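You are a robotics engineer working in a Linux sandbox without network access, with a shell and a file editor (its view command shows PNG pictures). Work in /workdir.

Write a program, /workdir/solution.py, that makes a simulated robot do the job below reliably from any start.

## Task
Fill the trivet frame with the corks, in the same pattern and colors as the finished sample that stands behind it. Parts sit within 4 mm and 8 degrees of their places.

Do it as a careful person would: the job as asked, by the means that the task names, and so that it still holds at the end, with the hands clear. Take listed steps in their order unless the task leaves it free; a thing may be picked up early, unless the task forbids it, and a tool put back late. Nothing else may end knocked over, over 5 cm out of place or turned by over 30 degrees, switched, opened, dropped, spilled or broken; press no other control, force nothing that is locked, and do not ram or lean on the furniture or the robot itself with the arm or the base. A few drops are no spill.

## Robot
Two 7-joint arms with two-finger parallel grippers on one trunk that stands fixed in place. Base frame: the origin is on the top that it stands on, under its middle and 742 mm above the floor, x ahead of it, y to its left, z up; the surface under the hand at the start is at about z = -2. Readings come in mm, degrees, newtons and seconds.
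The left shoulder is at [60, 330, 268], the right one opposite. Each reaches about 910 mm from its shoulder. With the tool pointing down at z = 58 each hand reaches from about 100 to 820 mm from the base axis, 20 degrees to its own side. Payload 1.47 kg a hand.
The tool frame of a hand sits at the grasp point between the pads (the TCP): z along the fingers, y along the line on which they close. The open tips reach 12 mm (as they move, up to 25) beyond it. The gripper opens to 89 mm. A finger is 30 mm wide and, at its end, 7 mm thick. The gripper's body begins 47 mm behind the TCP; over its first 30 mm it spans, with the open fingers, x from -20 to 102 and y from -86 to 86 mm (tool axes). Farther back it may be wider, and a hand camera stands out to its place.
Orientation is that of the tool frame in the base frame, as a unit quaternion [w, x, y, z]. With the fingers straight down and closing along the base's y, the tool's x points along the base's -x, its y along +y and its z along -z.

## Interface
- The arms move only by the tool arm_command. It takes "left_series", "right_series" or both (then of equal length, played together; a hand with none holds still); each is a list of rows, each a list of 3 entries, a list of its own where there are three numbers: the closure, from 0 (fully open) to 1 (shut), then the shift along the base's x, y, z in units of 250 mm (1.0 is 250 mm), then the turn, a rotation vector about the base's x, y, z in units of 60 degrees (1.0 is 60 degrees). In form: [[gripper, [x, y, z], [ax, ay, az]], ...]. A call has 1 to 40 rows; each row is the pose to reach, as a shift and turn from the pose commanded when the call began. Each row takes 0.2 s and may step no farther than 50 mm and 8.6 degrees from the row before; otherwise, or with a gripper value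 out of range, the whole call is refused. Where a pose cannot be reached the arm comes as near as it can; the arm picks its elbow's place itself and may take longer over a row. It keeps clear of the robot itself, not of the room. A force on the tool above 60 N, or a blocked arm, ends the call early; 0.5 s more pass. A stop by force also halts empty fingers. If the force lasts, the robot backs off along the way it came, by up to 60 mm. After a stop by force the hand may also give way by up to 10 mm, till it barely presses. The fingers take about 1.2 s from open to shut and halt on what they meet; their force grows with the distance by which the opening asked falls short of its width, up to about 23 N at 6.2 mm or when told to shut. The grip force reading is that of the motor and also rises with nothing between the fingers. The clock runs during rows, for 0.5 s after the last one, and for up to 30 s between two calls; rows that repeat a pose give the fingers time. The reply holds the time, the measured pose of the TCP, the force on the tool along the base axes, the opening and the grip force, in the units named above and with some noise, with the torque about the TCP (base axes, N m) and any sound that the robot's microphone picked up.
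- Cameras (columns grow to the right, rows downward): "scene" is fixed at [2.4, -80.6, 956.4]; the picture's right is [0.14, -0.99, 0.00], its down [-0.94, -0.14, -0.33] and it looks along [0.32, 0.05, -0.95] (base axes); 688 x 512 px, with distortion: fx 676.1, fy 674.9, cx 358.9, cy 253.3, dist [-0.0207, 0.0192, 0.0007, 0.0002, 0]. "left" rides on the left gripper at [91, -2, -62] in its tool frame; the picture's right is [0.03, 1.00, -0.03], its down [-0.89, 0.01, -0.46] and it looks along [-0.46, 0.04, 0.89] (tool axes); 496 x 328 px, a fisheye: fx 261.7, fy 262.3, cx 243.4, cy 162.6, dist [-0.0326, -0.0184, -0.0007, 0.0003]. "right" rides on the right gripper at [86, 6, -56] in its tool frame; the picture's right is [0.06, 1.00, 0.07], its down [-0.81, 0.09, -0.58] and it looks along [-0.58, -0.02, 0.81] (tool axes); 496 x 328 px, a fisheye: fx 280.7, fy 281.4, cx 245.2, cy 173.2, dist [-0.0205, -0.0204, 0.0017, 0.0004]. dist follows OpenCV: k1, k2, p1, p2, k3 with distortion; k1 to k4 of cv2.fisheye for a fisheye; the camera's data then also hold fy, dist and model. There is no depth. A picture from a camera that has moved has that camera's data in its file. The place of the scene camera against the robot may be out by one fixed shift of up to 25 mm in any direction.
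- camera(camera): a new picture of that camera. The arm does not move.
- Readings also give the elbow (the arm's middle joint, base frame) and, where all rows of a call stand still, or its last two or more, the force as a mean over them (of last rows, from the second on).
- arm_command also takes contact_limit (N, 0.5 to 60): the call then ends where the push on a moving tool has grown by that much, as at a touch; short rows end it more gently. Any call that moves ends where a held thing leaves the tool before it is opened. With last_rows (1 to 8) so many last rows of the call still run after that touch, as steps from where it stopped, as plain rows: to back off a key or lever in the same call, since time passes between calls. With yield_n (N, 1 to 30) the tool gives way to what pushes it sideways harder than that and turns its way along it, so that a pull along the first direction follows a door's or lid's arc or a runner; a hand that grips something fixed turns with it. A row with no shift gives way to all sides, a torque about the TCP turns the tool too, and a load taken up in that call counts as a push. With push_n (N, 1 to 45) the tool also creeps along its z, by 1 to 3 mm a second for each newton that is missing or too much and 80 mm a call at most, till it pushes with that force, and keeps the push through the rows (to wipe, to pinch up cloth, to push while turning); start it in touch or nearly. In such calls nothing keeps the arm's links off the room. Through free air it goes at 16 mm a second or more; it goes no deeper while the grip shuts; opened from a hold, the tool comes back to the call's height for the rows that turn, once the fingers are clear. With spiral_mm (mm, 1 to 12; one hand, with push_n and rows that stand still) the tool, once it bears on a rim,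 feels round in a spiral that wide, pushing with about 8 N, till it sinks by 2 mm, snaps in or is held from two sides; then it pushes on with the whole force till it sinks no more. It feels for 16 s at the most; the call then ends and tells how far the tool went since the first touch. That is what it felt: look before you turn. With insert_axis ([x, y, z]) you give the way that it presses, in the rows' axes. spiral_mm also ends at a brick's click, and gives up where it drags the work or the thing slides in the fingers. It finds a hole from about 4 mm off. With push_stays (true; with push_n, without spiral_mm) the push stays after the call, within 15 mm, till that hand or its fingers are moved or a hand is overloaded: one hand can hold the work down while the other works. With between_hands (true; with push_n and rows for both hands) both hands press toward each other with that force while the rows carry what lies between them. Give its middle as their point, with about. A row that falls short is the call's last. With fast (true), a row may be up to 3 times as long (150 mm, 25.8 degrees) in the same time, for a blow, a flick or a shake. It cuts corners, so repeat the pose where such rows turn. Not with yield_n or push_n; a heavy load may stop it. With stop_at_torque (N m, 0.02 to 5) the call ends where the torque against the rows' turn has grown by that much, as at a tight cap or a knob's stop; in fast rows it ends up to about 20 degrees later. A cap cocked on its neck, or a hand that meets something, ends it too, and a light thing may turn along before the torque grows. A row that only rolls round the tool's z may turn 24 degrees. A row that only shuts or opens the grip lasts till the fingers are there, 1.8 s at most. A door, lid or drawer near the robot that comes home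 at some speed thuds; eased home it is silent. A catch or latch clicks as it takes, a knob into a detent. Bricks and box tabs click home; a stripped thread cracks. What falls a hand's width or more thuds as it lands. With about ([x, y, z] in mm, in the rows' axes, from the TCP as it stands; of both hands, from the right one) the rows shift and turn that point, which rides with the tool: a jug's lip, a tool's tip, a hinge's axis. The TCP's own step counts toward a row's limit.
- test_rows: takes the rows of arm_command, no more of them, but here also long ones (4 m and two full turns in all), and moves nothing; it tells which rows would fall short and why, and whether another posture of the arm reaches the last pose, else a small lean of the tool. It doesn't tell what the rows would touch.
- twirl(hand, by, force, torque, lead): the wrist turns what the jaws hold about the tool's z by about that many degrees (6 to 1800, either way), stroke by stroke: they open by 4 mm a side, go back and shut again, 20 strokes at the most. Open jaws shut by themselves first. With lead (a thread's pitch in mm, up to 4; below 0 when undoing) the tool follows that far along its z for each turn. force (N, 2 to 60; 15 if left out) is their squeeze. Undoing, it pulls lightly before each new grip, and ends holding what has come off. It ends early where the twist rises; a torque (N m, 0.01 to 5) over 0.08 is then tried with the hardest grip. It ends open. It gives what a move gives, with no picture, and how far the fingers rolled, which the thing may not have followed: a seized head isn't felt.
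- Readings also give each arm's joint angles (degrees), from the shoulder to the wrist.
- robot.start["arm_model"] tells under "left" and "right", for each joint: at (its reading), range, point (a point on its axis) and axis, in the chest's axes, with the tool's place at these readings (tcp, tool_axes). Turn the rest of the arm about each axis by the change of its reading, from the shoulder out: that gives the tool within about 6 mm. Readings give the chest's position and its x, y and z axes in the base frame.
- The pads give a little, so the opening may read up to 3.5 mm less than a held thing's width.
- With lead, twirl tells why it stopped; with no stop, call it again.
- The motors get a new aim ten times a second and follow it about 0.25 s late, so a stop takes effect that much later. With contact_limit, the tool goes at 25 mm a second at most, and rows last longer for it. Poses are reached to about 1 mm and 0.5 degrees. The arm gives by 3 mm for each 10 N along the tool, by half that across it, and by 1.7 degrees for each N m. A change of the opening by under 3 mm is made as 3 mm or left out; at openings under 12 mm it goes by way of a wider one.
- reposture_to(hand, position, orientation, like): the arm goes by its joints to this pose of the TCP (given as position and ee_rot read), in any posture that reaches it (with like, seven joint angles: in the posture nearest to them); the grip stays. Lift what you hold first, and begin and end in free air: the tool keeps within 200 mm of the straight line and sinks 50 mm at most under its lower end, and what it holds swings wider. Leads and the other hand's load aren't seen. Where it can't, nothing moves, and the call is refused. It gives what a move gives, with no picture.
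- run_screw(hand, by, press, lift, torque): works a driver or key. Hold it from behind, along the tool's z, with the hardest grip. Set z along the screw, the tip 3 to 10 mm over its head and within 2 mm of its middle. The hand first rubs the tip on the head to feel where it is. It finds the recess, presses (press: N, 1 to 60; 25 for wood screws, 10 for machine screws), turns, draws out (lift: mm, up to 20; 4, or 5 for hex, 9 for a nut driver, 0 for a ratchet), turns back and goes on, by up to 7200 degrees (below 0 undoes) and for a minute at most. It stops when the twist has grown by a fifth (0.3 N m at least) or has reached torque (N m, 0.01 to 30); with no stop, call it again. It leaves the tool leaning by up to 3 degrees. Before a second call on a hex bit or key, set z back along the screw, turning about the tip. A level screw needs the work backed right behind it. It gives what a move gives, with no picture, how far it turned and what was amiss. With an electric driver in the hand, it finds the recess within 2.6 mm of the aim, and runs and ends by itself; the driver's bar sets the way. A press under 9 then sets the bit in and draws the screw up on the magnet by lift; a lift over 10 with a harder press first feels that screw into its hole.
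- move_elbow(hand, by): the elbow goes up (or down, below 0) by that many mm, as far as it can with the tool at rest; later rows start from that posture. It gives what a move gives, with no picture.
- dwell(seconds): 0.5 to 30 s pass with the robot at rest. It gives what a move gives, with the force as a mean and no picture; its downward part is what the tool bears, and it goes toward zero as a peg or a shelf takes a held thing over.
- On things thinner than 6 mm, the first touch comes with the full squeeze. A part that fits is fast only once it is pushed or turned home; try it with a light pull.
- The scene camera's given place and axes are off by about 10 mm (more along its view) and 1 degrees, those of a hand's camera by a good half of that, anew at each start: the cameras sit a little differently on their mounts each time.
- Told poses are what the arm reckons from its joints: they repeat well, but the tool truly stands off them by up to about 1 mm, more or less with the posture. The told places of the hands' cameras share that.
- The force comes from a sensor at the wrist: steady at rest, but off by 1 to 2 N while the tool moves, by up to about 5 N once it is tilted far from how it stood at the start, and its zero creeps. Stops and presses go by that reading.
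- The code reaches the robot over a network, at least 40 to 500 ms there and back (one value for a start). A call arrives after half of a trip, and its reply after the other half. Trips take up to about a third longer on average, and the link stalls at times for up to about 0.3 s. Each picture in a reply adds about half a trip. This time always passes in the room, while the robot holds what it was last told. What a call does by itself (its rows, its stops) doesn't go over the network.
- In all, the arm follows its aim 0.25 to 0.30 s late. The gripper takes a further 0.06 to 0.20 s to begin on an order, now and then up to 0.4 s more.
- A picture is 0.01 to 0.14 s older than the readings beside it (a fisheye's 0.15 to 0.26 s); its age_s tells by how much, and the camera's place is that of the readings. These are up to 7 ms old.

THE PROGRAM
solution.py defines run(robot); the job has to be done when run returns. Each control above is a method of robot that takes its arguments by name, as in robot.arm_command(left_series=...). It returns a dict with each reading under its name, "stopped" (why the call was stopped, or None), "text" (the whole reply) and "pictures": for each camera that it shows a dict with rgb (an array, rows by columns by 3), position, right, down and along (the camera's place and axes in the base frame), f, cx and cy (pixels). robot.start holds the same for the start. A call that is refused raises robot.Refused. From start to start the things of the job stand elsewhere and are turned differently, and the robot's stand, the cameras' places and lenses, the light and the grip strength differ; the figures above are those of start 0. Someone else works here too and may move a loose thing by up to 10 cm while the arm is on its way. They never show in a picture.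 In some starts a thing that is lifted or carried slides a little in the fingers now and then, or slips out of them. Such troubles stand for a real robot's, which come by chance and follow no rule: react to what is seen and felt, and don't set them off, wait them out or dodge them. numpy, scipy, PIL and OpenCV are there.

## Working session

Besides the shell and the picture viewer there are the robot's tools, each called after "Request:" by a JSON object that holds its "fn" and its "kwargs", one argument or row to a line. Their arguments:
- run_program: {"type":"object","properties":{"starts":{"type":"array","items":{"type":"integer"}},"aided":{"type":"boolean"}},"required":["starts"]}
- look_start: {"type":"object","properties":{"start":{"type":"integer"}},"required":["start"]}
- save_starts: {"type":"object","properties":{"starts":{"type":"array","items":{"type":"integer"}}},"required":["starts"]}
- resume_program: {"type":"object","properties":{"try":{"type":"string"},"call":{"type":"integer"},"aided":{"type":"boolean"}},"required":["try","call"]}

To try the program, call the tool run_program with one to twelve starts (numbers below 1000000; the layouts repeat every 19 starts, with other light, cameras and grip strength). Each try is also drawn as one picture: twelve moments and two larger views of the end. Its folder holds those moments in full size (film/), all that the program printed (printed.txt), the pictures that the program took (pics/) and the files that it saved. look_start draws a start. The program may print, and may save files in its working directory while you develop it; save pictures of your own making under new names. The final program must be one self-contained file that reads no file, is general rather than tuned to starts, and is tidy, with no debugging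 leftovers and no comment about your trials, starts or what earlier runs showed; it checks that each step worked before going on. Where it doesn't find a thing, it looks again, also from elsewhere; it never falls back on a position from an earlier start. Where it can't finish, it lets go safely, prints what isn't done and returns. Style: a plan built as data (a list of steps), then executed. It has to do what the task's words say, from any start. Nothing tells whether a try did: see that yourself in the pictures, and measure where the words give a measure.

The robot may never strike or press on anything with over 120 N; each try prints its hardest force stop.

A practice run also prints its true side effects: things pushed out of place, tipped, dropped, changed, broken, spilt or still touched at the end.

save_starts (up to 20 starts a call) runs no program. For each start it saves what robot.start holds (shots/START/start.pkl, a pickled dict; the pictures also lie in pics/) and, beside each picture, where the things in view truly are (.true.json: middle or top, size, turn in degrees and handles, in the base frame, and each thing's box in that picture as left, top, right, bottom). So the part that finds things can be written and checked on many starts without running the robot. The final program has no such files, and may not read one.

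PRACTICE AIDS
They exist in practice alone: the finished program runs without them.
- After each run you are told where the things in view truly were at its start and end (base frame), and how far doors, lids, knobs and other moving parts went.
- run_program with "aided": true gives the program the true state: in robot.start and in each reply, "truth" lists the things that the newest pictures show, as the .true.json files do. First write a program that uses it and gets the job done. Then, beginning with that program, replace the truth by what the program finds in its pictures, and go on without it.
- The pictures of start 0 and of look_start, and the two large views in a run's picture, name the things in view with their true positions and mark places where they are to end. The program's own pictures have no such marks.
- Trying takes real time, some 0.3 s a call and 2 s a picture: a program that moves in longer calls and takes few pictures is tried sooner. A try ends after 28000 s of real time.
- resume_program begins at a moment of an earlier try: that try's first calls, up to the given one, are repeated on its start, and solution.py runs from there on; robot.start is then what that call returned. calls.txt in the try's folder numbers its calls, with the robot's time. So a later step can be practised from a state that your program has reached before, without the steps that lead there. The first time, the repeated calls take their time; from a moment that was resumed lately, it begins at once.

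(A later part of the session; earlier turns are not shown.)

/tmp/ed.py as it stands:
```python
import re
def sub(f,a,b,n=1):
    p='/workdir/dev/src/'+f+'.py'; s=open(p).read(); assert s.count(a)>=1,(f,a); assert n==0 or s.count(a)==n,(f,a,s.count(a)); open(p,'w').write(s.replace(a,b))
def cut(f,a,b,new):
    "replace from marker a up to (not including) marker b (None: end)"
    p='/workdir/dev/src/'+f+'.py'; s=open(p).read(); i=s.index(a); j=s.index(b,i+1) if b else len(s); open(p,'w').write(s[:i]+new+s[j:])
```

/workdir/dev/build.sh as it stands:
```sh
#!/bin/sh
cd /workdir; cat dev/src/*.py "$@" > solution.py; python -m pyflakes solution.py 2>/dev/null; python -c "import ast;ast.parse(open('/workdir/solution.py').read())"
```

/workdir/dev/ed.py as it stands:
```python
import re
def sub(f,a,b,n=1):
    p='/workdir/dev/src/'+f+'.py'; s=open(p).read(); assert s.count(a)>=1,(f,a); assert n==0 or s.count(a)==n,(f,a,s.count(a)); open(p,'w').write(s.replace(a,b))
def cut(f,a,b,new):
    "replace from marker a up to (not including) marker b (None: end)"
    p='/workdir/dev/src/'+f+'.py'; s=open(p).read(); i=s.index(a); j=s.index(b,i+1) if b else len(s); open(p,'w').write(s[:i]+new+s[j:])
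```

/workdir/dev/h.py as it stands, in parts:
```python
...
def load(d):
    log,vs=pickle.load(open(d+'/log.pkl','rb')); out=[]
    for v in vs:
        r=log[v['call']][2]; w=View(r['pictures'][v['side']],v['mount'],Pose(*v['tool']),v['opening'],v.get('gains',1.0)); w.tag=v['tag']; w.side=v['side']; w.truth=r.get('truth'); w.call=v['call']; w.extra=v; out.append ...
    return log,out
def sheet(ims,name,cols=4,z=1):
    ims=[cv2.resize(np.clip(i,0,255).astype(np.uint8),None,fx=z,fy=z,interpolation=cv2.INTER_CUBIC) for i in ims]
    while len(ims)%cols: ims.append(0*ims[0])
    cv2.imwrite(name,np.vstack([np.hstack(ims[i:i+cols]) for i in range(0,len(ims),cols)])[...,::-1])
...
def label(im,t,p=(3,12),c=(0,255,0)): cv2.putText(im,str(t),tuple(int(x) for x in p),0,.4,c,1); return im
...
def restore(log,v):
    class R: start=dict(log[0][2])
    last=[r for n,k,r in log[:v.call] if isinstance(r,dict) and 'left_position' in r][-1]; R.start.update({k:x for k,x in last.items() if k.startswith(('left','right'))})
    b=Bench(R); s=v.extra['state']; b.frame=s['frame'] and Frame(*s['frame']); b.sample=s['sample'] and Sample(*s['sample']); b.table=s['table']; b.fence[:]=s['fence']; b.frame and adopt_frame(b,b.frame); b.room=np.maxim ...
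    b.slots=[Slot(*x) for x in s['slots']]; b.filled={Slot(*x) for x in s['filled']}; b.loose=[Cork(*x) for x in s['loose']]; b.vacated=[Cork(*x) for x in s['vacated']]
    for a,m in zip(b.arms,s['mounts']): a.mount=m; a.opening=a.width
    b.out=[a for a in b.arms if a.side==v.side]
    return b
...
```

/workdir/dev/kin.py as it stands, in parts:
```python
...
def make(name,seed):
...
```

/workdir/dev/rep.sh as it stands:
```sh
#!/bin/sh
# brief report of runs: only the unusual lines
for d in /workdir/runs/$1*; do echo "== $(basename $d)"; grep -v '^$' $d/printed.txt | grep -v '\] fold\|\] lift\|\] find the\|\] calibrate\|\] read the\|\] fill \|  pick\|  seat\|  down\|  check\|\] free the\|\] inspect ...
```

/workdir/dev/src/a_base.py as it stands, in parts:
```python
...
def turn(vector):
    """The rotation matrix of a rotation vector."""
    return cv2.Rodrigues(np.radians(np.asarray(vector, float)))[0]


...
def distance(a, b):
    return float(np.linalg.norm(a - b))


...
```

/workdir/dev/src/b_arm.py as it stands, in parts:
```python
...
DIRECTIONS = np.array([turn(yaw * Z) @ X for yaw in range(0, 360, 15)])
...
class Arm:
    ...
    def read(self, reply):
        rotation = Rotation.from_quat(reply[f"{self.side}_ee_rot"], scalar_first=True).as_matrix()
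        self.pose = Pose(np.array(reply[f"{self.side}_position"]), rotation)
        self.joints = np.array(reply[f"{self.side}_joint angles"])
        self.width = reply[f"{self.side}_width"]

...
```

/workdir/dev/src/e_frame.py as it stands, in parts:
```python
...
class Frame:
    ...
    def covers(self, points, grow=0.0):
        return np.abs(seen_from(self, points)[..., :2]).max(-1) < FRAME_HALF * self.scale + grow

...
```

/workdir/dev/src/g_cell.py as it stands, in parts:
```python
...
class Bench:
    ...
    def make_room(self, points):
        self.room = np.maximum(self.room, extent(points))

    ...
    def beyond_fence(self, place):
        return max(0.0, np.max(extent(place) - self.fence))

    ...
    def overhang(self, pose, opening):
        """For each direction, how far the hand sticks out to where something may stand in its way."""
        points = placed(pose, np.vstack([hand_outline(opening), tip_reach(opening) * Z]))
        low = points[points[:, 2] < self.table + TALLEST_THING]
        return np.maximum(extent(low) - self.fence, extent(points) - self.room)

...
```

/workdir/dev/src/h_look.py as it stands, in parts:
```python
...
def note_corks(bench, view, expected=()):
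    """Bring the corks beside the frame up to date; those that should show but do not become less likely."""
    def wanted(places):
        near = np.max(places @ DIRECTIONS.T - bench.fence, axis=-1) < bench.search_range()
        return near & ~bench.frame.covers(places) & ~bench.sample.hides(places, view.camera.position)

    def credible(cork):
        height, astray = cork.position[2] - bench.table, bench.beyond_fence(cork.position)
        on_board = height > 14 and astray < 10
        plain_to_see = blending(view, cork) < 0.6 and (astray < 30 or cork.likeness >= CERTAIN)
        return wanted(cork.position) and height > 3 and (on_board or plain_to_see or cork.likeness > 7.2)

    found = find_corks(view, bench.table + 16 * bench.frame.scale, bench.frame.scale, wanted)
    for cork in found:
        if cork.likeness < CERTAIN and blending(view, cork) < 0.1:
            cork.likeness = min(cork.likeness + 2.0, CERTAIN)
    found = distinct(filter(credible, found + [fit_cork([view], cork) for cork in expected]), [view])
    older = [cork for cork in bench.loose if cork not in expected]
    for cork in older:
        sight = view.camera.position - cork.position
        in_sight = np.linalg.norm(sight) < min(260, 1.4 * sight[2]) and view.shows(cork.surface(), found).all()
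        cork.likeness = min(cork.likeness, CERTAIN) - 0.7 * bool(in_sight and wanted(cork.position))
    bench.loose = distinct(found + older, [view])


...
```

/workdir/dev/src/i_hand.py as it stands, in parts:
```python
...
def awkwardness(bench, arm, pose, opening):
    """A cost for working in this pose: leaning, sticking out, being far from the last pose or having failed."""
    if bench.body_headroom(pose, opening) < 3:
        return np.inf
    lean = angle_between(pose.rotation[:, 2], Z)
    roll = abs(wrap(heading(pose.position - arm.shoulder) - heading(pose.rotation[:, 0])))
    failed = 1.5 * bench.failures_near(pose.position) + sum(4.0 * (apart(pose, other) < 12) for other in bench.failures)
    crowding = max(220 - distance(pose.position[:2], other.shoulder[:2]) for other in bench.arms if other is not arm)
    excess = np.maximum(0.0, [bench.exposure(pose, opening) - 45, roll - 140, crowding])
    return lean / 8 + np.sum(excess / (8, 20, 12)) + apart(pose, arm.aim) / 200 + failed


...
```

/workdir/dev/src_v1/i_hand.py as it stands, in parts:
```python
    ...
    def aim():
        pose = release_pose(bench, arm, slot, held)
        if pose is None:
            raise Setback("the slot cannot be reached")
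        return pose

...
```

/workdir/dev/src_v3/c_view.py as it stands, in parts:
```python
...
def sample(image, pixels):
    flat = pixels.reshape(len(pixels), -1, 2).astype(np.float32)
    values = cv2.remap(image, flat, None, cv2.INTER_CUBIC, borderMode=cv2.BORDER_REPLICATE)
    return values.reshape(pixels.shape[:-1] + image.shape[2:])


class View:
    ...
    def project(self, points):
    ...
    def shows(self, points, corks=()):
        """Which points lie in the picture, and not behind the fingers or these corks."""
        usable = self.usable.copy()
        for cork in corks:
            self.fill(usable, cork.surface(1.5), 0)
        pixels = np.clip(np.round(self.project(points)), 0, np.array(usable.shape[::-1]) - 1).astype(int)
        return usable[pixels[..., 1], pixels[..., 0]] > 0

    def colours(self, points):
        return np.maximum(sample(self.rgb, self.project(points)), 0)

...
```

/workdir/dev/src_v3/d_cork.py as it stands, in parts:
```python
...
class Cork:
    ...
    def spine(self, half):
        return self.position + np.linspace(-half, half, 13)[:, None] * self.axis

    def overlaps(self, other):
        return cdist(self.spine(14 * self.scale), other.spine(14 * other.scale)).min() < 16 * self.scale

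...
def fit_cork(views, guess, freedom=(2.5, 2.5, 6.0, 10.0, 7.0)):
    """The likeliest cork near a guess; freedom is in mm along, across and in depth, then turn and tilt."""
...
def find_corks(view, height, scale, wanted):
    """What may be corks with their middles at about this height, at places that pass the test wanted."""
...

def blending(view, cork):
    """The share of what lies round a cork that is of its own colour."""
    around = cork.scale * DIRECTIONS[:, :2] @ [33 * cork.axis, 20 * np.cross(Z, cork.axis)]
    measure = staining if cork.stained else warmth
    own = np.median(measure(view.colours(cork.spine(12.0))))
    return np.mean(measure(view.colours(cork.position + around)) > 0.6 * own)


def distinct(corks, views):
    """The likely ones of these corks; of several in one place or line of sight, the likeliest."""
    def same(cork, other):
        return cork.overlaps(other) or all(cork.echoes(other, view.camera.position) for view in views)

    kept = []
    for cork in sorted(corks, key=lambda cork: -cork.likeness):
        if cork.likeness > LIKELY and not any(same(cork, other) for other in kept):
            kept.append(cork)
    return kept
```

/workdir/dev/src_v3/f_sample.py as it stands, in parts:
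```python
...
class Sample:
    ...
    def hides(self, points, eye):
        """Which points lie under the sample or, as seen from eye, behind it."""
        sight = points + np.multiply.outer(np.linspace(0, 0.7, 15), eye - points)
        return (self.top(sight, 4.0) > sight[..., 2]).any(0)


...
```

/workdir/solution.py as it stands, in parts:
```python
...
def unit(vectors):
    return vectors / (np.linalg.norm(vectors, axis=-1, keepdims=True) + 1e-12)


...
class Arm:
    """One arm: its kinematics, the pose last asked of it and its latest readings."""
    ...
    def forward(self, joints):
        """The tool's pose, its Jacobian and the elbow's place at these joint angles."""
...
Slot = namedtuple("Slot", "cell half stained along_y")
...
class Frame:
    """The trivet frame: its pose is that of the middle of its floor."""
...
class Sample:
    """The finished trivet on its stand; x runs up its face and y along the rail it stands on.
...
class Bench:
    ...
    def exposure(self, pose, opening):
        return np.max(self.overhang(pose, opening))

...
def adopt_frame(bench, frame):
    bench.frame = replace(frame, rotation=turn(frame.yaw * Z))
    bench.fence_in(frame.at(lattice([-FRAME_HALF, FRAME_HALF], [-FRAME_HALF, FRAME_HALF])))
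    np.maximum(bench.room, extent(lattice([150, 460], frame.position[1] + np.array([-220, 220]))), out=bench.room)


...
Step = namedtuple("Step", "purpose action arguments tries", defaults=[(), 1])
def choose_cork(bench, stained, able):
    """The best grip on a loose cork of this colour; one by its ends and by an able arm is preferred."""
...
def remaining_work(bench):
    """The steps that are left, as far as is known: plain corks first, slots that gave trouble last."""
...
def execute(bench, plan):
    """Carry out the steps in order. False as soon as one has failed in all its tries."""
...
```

View /workdir/o.png

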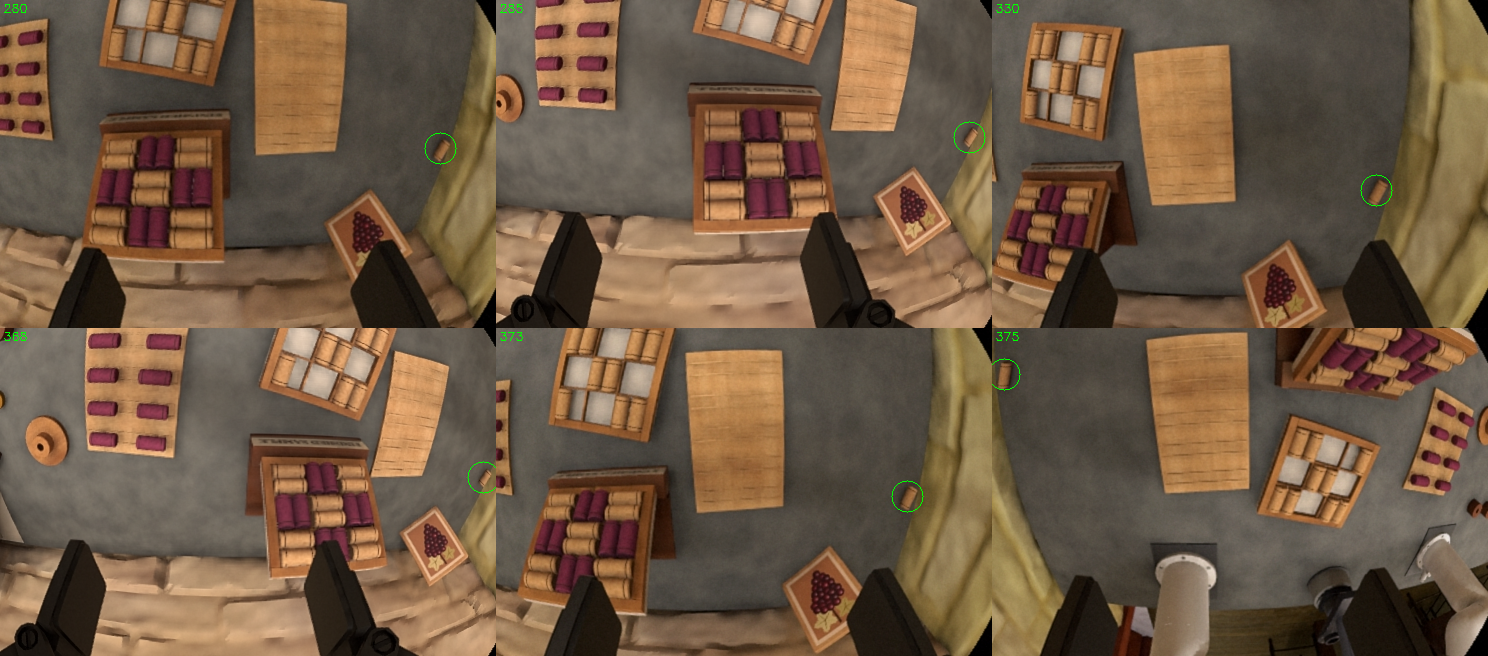

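```bash
cd /workdir && export OMP_NUM_THREADS=1 OPENBLAS_NUM_THREADS=1; for d in runs/01*; do echo -n "$(basename $d): "; grep -c "left the tool\|slipped\|not show between" $d/printed.txt; done | grep -v ': 0' | tr '\n' ' '; echo; cat > /tmp/t9.py <<'E'
exec(open('/workdir/dev/h.py').read())
log,vs=load('runs/018_start216'); P=np.array([493,633,7.]); ims=[]
for v in [v for v in vs if v.tag in('survey','look_closely') and 270<v.call<480]:
    if not v.shows(P[None])[0]: continue
    b=restore(log,v)
    F=find_corks(v,b.table+16,b.frame.scale,lambda p:np.linalg.norm(p-P,axis=-1)<60)
    c=max([fit_cork([v],Cork(P,turn(a*Z)@X,b.frame.scale),(6,6,6,10,7)) for a in range(0,180,20)],key=lambda c:c.likeness)
    print(v.call,round(distance(P,v.camera.position)/(v.camera.position[2]-12),2),[(round(c.likeness,1),round(blending(v,c),2)) for c in F[:3]],c.position,c.axis,round(c.likeness,1),round(blending(v,c),2))
for d in sorted(glob.glob('runs/01*')):
    log,vs=pickle.load(open(d+'/log.pkl','rb'))
    for i,(n,k,r) in enumerate(log):
        if isinstance(r,dict) and 'left the tool' in str(r.get('stopped')):
            h='left' if 'left_series' in k or k.get('hand')=='left' else 'right'
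            print(d[5:],i,n,len(k.get(h+'_series',[])),r['stopped'][:18],np.round(r[h+'_position']))
E
python /tmp/t9.py | sed 's/array//g; s/np.float64//g'
```

```text
010_start0: 4 014_start73: 1 014_start74: 1 014_start79: 1 015_start109: 1 015_start113: 3 018_start216: 1 
280 1.68 [] [497.91 640.28   5.7 ] [ 0.98 -0.1  -0.17] 2.8 0.62
285 1.93 [] [493.61 641.79   6.9 ] [ 0.96  0.16 -0.23] 2.5 0.75
330 1.39 [(3.8, (0.12))] [498.16 635.18   7.86] [-0.82  0.54 -0.18] 3.9 0.21
368 2.14 [] [501.26 639.15   6.38] [ 0.49  0.77 -0.41] 2.0 0.88
373 1.5 [] [494.82 636.78   7.49] [-0.96  0.26  0.06] 3.7 0.5
375 1.4 [(5.7, (0.17))] [493.19 635.63   6.  ] [-0.95  0.32  0.04] 5.7 0.21
408 1.93 [] [492.23 640.87   6.9 ] [-0.64  0.73 -0.25] 2.2 0.71
413 1.68 [] [497.93 639.4    6.49] [ 0.98 -0.08 -0.2 ] 2.9 0.62
453 1.39 [(4.2, (0.08))] [497.02 636.26   6.56] [-0.93  0.37 -0.03] 4.2 0.08
459 2.5 [] [502.92 638.7    7.78] [ 0.31  0.94 -0.15] 2.2 0.83
010_start0 151 arm_command 18 stopped in row 18  [368.  15.  79.]
010_start0 246 arm_command 5 stopped in row 5 ( [ 284. -173.   78.]
010_start0 277 arm_command 14 stopped in row 12  [333.  -6.  85.]
010_start0 719 arm_command 21 stopped in row 13  [345. -11.  90.]Traceback (most recent call last):
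  File "/tmp/t9.py", line 10, in <module>
    log,vs=pickle.load(open(d+'/log.pkl','rb'))
                       ~~~~^^^^^^^^^^^^^^^^^^^
FileNotFoundError: [Errno 2] No such file or directory: 'runs/013_start60/log.pkl'
```

```bash
cd /workdir && export OMP_NUM_THREADS=1 OPENBLAS_NUM_THREADS=1; rm -rf runs/013_start60; cat > /tmp/t10.py <<'E'
exec(open('/workdir/dev/h.py').read())
out=[]
for d in sorted(glob.glob('runs/01[458]*'))[int(sys.argv[1])::2]:
    log,vs=load(d)
    V=[v for v in vs if v.tag=='survey'][:12]
    for v in V:
        b=restore(log,v); b.fence[:]=vs[-1].extra['state']['fence']
        def wanted(p):
            a=np.max(p@DIRECTIONS.T-b.fence,axis=-1)
            return (a>25)&(a<560)&~b.frame.covers(p)&~b.sample.hides(p,v.camera.position)
        K=[]
        for c in sorted(find_corks(v,b.table+16*b.frame.scale,b.frame.scale,wanted),key=lambda c:-c.likeness):
            if c.likeness>3 and wanted(c.position) and c.position[2]>b.table+3 and not any(c.overlaps(k) for k in K):
                K.append(c); bl=blending(v,c)
                if bl<0.4:
                    p=v.project(c.position).astype(int)+30
                    out.append((d[5:],v.call,c.position,c.likeness,bl,np.pad(v.rgb,((30,30),(30,30),(0,0)))[p[1]-24:p[1]+24,p[0]-24:p[0]+24]))
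pickle.dump(out,open(f'/tmp/fp{sys.argv[1]}.pkl','wb'))
E
python /tmp/t10.py 0 & python /tmp/t10.py 1; wait; cat > /tmp/t11.py <<'E'
exec(open('/workdir/dev/h.py').read())
O=pickle.load(open('/tmp/fp0.pkl','rb'))+pickle.load(open('/tmp/fp1.pkl','rb')); print(len(O))
O=[o for o in O if o[5].shape[:2]==(48,48)]
O.sort(key=lambda o:-(o[3]-5*o[4]))
ims=[]
for o in O[:84]:
    im=cv2.resize(np.clip(o[5],0,255).astype(np.uint8),None,fx=2.2,fy=2.2,interpolation=cv2.INTER_CUBIC); label(im,f'{o[3]:.1f} {o[4]:.2f}'); label(im,o[0][9:]+f' {o[1]}',(3,100)); ims.append(im)
sheet(ims,'o.png',14)
E
python /tmp/t11.py
```

```text
60
```

View /workdir/o.png

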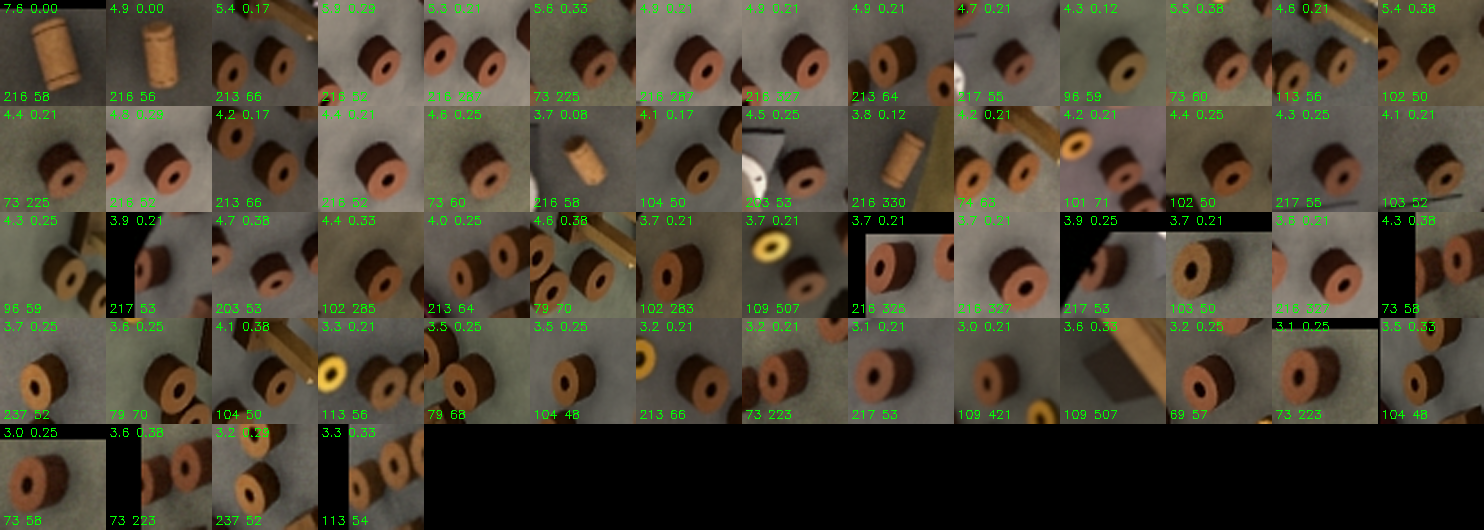

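```bash
cd /workdir && export OMP_NUM_THREADS=1 OPENBLAS_NUM_THREADS=1; sed -i 's/p\[0\]-24:p\[0\]+24\]))/p[0]-24:p[0]+24],np.log(v.colours(c.spine(14*c.scale))[:,0]+12).std(),c.stained))/; s/return (a>25)&(a<560)/return (a<560)/' /tmp/t10.py; python /tmp/t10.py 0 & python /tmp/t10.py 1; wait; cat > /tmp/t11.py <<'E'
exec(open('/workdir/dev/h.py').read())
O=pickle.load(open('/tmp/fp0.pkl','rb'))+pickle.load(open('/tmp/fp1.pkl','rb')); print(len(O))
T=[o for o in O if o[7] and o[3]>6.5]; print('stained',len(T),np.percentile([o[6] for o in T],[50,90,97,100]))
O=[o for o in O if o[5].shape[:2]==(48,48) and not (o[7] and o[4]<.1)]
O.sort(key=lambda o:o[6])
ims=[]
for o in O[:70]:
    im=cv2.resize(np.clip(o[5],0,255).astype(np.uint8),None,fx=2.2,fy=2.2,interpolation=cv2.INTER_CUBIC); label(im,f'{o[3]:.1f} {o[4]:.2f}'); label(im,f' {o[6]:.2f}',(3,100)); ims.append(im)
sheet(ims,'o.png',14)
E
python /tmp/t11.py
```

```text
549
stained 111 [0.05 0.08 0.11 0.31]
```

View /workdir/o.png

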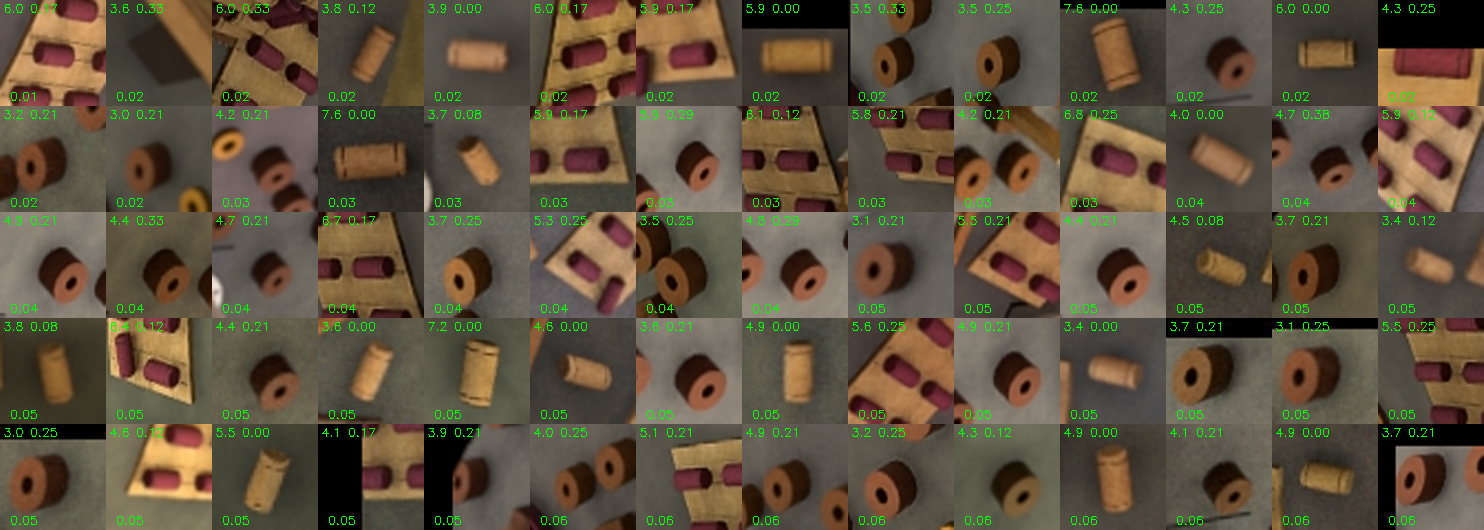

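```bash
cd /workdir && export OMP_NUM_THREADS=1 OPENBLAS_NUM_THREADS=1; cat > /tmp/e7.py <<'E'
exec(open('/workdir/dev/ed.py').read())
cut('d_cork','def blending(','def distinct(','''def surroundings(view, cork):
    """A cork's own colour and the colours all round it."""
    around = cork.scale * DIRECTIONS[:, :2] @ [33 * cork.axis, 20 * np.cross(Z, cork.axis)]
    return np.median(view.colours(cork.spine(12.0)), axis=0), view.colours(cork.position + around)


def blending(view, cork):
    """The share of what lies round a cork that is of its own colour."""
    own, around = map(staining if cork.stained else warmth, surroundings(view, cork))
    return np.mean(around > 0.6 * own)


def stands_out(view, cork):
    """Whether a cork shows as a lone spot; one that is lighter than the ground may be close to something."""
    own, around = surroundings(view, cork)
    return blending(view, cork) < (0.27 if own[0] > np.median(around[:, 0]) else 0.1)


''')
sub('h_look','''        return wanted(cork.position) and height > 3 and (on_board or plain_to_see or cork.likeness > 7.2)
''','''        convincing = on_board or plain_to_see or stands_out(view, cork) or cork.likeness > 7.2
        return wanted(cork.position) and height > 3 and convincing
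''')
sub('h_look','and blending(view, cork) < 0.1:','and stands_out(view, cork):')
E
python /tmp/e7.py; cat > /tmp/t10.py <<'E'
exec(open('/workdir/dev/h.py').read())
out=[]
for d in sorted(glob.glob('runs/01[458]*'))[int(sys.argv[1])::2]:
    log,vs=load(d)
    V=[v for v in vs if v.tag=='survey'][:16]+[v for v in vs if v.tag in('look_closely','view_frame','review_grip')][:60:5]
    for v in V:
        b=restore(log,v); b.fence[:]=vs[-1].extra['state']['fence']; b.loose=[]; b.surveys=4
        note_corks(b,v)
        for c in b.loose:
            if b.beyond_fence(c.position)>5:
                p=v.project(c.position).astype(int)+30
                out.append((d[5:],v.call,c.position,c.likeness,b.beyond_fence(c.position),np.pad(v.rgb,((30,30),(30,30),(0,0)))[p[1]-24:p[1]+24,p[0]-24:p[0]+24]))
pickle.dump(out,open(f'/tmp/fp{sys.argv[1]}.pkl','wb'))
E
python /tmp/t10.py 0 & python /tmp/t10.py 1; wait; cat > /tmp/t11.py <<'E'
exec(open('/workdir/dev/h.py').read())
O=pickle.load(open('/tmp/fp0.pkl','rb'))+pickle.load(open('/tmp/fp1.pkl','rb')); print(len(O))
ims=[]
for o in O[:84]:
    im=cv2.resize(np.clip(o[5],0,255).astype(np.uint8),(106,106),interpolation=cv2.INTER_CUBIC); label(im,f'{o[3]:.1f} {o[4]:.0f}'); label(im,o[0][9:]+f' {o[1]}',(3,100)); ims.append(im)
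sheet(ims,'o.png',14)
E
python /tmp/t11.py
```

```text
7
```

View /workdir/o.png

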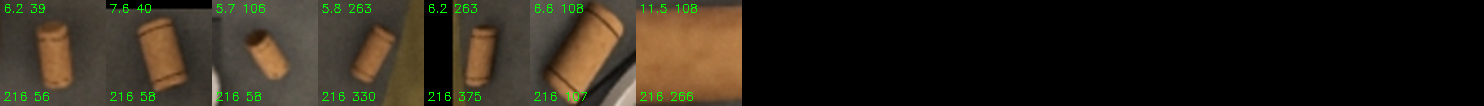

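```bash
cd /workdir && export OMP_NUM_THREADS=1 OPENBLAS_NUM_THREADS=1
cat > dev/mkresume.py <<'E'
"usage: mkresume.py RUN CALL [extra.py]: builds a solution that carries on with the recorded bench"
exec(open('/workdir/dev/h.py').read())
log,vs=load('runs/'+sys.argv[1]); c=int(sys.argv[2])
s=[v for v in vs if v.call>c][0].extra['state']
s['gains']=[[v for v in vs if v.side==h][-1].extra['gains'] for h in ('left','right')]
open('/tmp/resume.py','w').write(f'''
def _restore(b):
    import pickle
    s = pickle.loads({pickle.dumps(s)!r})
    b.sample = Sample(*s['sample']); b.table = s['table']; b.fence[:] = s['fence']; adopt_frame(b, Frame(*s['frame'])); b.room = np.maximum(b.room, b.fence); b.make_room(b.sample.position)
    b.slots = [Slot(*x) for x in s['slots']]; b.filled = {{Slot(*x) for x in s['filled']}}; b.loose = [Cork(*x) for x in s['loose']]; b.vacated = [Cork(*x) for x in s['vacated']]; b.surveys = 1
    for a, m, g in zip(b.arms, s['mounts'], s['gains']): a.mount, a.gains = m, g
    b.out = [a for a in b.arms if a.aim.position[2] < 500]
def preparation(b): return [Step('restore', _restore)]
''')
os.system('sh dev/build.sh dev/rec.py /tmp/resume.py '+' '.join(sys.argv[3:]))
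E
python dev/mkresume.py 018_start216 277; sed -n '270,282p' runs/018_start216/calls.txt | cut -c1-150; cat > /tmp/t6.py <<'E'
__name__='x'
exec(open('/workdir/dev/kin.py').read())
r,b=make('018_start216',0)
b.loose=[Cork(np.array([498,635,8.]),unit(np.array([-.82,.54,-.18])),b.frame.scale,False,5.8)]
g=choose_cork(b,False,b.arms); print(g.arm.side,g.by_ends,g.pose,b.exposure(g.pose,50))
_p=Arm.play
def play(a,path,guard=None):
    x=_p(a,path,guard); print(len(path),guard,a.pose.position,np.round(a.joints),a.forward(a.joints)[2]); return x
Arm.play=play
execute(b,remaining_work(b)[:1])
E
python /tmp/t6.py
```

```text
270 544.1 s arm_command
271 551.9 s arm_command
272 552.3 s camera
273 553.9 s arm_command
274 557.0 s arm_command
275 558.5 s arm_command
276 560.4 s arm_command
277 561.4 s arm_command
278 561.8 s camera
279 568.2 s reposture_to
280 568.6 s camera
281 573.1 s reposture_to
282 573.5 s camera
lift the left hand clear
lift the right hand clear
fold the left arm away
fold the right arm away
left True Pose(position=array([491.28, 633.69,  34.71]), rotation=array([[-0.52, -0.82,  0.24],
       [-0.84,  0.54,  0.05],
       [-0.17, -0.18, -0.97]])) 320.47814153783304
fill plain slot A of cell (1, 1)
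1 None [320.  329.8 520. ] [  0. -28.   0.  93.   0. 115.   0.] [-33.03 329.83 550.84]
0 None [320.  329.8 520. ] [  0. -28.   0.  93.   0. 115.   0.] [-33.03 329.83 550.84]
31 4.5 [478.6  631.23  85.08] [  89.  -24. -127.  129.  -27.   26. -142.] [ 99.12 478.25 523.11]
2 4.5 [485.91 632.65  56.02] [  95.  -28. -134.  127.  -32.   23. -138.] [113.43 496.35 508.94]
11 2.5 [491.28 633.69  34.71] [ 100.  -31. -138.  126.  -36.   21. -135.] [125.12 507.69 497.7 ]
1 None [491.28 633.69  34.71] [ 100.  -31. -138.  126.  -36.   21. -135.] [125.12 507.69 497.7 ]
5 None [482.5  631.99  69.59] [  92.  -26. -131.  128.  -30.   24. -140.] [106.49 488.3  515.72]
37 None [247.13 143.44 114.59] [ 57. -33. -14. 166. -11.  47. -51.] [  7.86 435.48 541.43]
2 None [247.13 143.44  77.71] [ 58. -26. -15. 169. -11.  37. -51.] [ 28.33 405.96 554.09]
4 2.5 [247.13 143.44  63.41] [ 58. -22. -16. 169. -11.  32. -51.] [ 38.22 391.63 558.44]
11 2.0 [247.13 143.44  47.71] [ 58. -18. -16. 170. -11.  28. -51.] [ 50.23 374.   562.28]
1 None [247.13 143.44  47.71] [ 58. -18. -16. 170. -11.  28. -51.] [ 50.23 374.   562.28]
5 None [247.13 143.44  67.71] [ 58. -23. -16. 169. -11.  34. -51.] [ 35.15 396.13 557.2 ]
2 None [247.13 143.44  97.71] [ 58. -30. -15. 167. -11.  42. -51.] [ 16.44 423.36 547.28]
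```

```bash
cd /workdir && export OMP_NUM_THREADS=1 OPENBLAS_NUM_THREADS=1; cat > /tmp/e8.py <<'E'
exec(open('/workdir/dev/ed.py').read())
sub('i_hand','''    excess = np.maximum(0.0, [bench.exposure(pose, opening) - 45, roll - 140, crowding])
    return lean / 8 + np.sum(excess / (8, 20, 12))''','''    overhang = bench.overhang(pose, opening)
    excess = np.maximum(0.0, [overhang.max() - 45, np.maximum(overhang - 100, 0).mean(), roll - 140, crowding])
    return lean / 8 + np.sum(excess / (8, 1.5, 20, 12))''')
E
python /tmp/e8.py; sed -i 's/-.82,.54,-.18/-.94,.34,0/' /tmp/t6.py; python /tmp/t6.py | tail -n +5 | head -12;python dev/mkresume.py 018_start216 277
```

```text
left True Pose(position=array([494.79, 626.13,  33.91]), rotation=array([[-0.32, -0.94,  0.12],
       [-0.88,  0.34,  0.32],
       [-0.34,  0.  , -0.94]])) 286.7152185399607
fill plain slot A of cell (1, 1)
1 None [320.  329.8 520. ] [  0. -28.   0.  93.   0. 115.   0.] [-33.03 329.83 550.84]
0 None [320.  329.8 520. ] [  0. -28.   0.  93.   0. 115.   0.] [-33.03 329.83 550.84]
28 4.5 [488.74 609.41  82.78] [ -14.   14.  -17.  132.  -25.   21. -118.] [172.52 374.41 540.03]
2 4.5 [492.23 619.05  54.59] [ -15.   19.  -17.  130.  -25.   17. -118.] [195.77 383.08 527.57]
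11 2.5 [494.79 626.13  33.91] [ -16.   24.  -17.  129.  -25.   14. -118.] [212.2  389.89 516.74]
1 None [494.79 626.13  33.91] [ -16.   24.  -17.  129.  -25.   14. -118.] [212.2  389.89 516.74]
5 None [490.6  614.55  67.74] [ -15.   17.  -17.  131.  -25.   19. -118.] [184.96 379.03 533.73]
33 None [247.13 143.44 112.74] [ 33. -33.  13. 166.  10.  46. -66.] [-42.14 383.31 542.51]
```

Request:
{"fn": "resume_program", "kwargs": {
  "try": "018_start216",
  "call": 277
}}

```text
start 216: the program ran to its end; ended at 1212 s after 266 calls; force stops 0; side effects: none; picture: runs/019_start216/film.png
truly, at the start (base frame, mm): trivet frame middle [287.0, 94.0, 9.0], turned 166.0 degrees; plain cork middle [479.0, 256.0, 16.0], turned 93.0 degrees; plain cork middle [490.0, 409.0, 8.0], turned -166.0 degrees; stained cork middle [428.0, -251.0, 15.0], turned 82.0 degrees; stained cork middle [439.0, -170.0, 15.0], turned 82.0 degrees; plain cork middle [431.0, 253.0, 16.0], turned 93.0 degrees; plain cork middle [427.0, 327.0, 16.0], turned 93.0 degrees; stained cork middle [376.0, -244.0, 15.0], turned 82.0 degrees; stained cork middle [387.0, -163.0, 15.0], turned 82.0 degrees; plain cork middle [383.0, 251.0, 16.0], turned 93.0 degrees; plain cork middle [379.0, 324.0, 16.0], turned 93.0 degrees; stained cork middle [324.0, -237.0, 15.0], turned 82.0 degrees; stained cork middle [334.0, -156.0, 15.0], turned 82.0 degrees; plain cork middle [335.0, 248.0, 16.0], turned 93.0 degrees; plain cork middle [331.0, 322.0, 16.0], turned 93.0 degrees; stained cork middle [271.0, -229.0, 15.0], turned 82.0 degrees
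truly, at the end (base frame, mm): trivet frame middle [287.0, 94.0, 9.0], turned 166.0 degrees; plain cork middle [350.0, 143.0, 20.0], turned -14.0 degrees; plain cork middle [327.0, 46.0, 20.0], turned -14.0 degrees; stained cork middle [325.0, 86.0, 20.0], turned 77.0 degrees; stained cork middle [347.0, 80.0, 20.0], turned 77.0 degrees; plain cork middle [290.0, 106.0, 20.0], turned 166.0 degrees; plain cork middle [284.0, 82.0, 20.0], turned 167.0 degrees; stained cork middle [263.0, 48.0, 20.0], turned 77.0 degrees; stained cork middle [310.0, 139.0, 20.0], turned 77.0 degrees; plain cork middle [253.0, 166.0, 20.0], turned -14.0 degrees; plain cork middle [229.0, 67.0, 20.0], turned 166.0 degrees; stained cork middle [286.0, 43.0, 20.0], turned 76.0 degrees; stained cork middle [227.0, 108.0, 20.0], turned 76.0 degrees; plain cork middle [248.0, 143.0, 20.0], turned 166.0 degrees; plain cork middle [224.0, 45.0, 20.0], turned 166.0 degrees; stained cork middle [288.0, 146.0, 20.0], turned 76.0 degrees
```

```bash
cd /workdir && sh dev/rep.sh 019 170 30; grep "pick" runs/019_start216/printed.txt | head -3 | cut -c1-170
```

```text
== 019_start216
[0] restore
[9]     boards 4 [(([380.7, 286.3,   6.3]), 250, 148, 0.92), (([ 355.9, -196.5,    6.3]), 219, 161, 0.91)] 12
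[46]     corks Counter({(True, True): 8})
[46]   no fitting cork can be taken
[50]     inspect 9 weakest [8.6 8.1 7.1] strays [] 0.88
[61]     boards 4 [(([380.8, 288.4,   6.3]), 250, 148, 0.91), (([ 355.5, -198.9,    6.3]), 218, 160, 0.91)] 9
[75]     corks Counter({(True, True): 8, (False, True): 1})
[85]   # arm_command ['heard: thud, thud', 'stopped in row 34 (left hand): the held thing left the tool']
[85]   the left arm was stopped on its way
[90]     inspect 9 weakest [8.3 8.  7.4] strays [] 0.84
[99]     boards 4 [(([380.2, 287. ,   6.3]), 248, 147, 0.92), (([ 355.6, -198.1,    6.3]), 218, 159, 0.91)] 9
[118]     corks Counter({(True, True): 8, (False, True): 1})
[265]     inspect 18 weakest [7.9 7.6 7. ] strays [] 0.74
[266] Done: the frame is filled like the sample.
[266] cpu 122
[80]     pick left [493.6 632.9   8.9] 11.9 z [ 0.1  0.3 -0.9] True [-0.  -0.  27.6] 57
[123]     pick left [622.1 228.    8.9] 12.1 z [ 0.  -0.2 -1. ] True [ 0.   0.  27.6] 57
[140]     pick left [ 284.  -142.    16.1] 10.0 z [ 0.  0. -1.] True [ 0.   0.  27.6] 57
```

View /workdir/runs/019_start216/film.png

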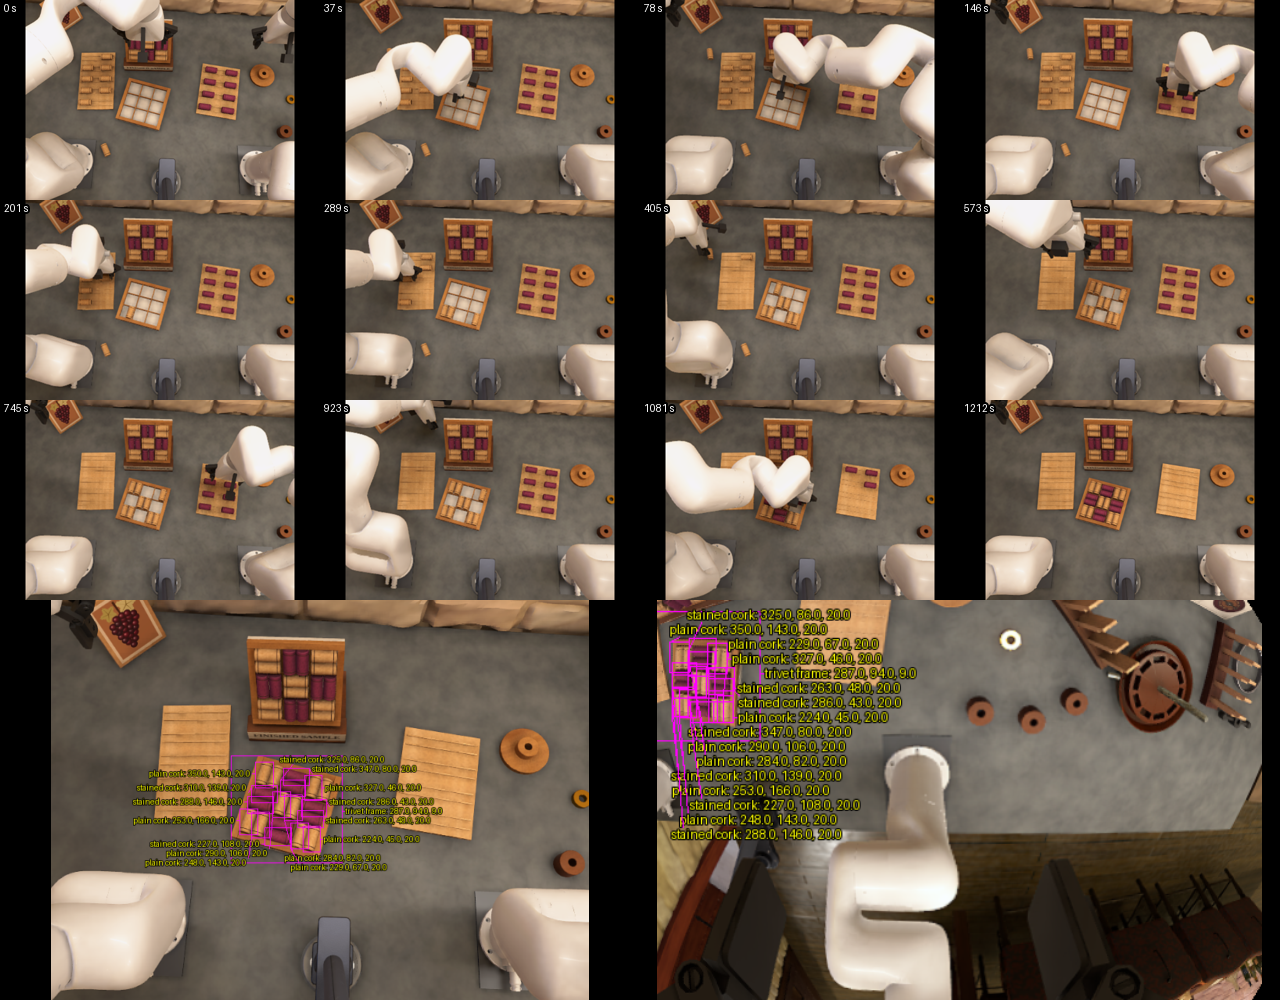

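```bash
cd /workdir; sh dev/build.sh dev/rec.py; du -sh runs; df -h /workdir | tail -1
```

```text
3.0G	runs
/dev/vda        252G  4.9G   77G   6% /
```

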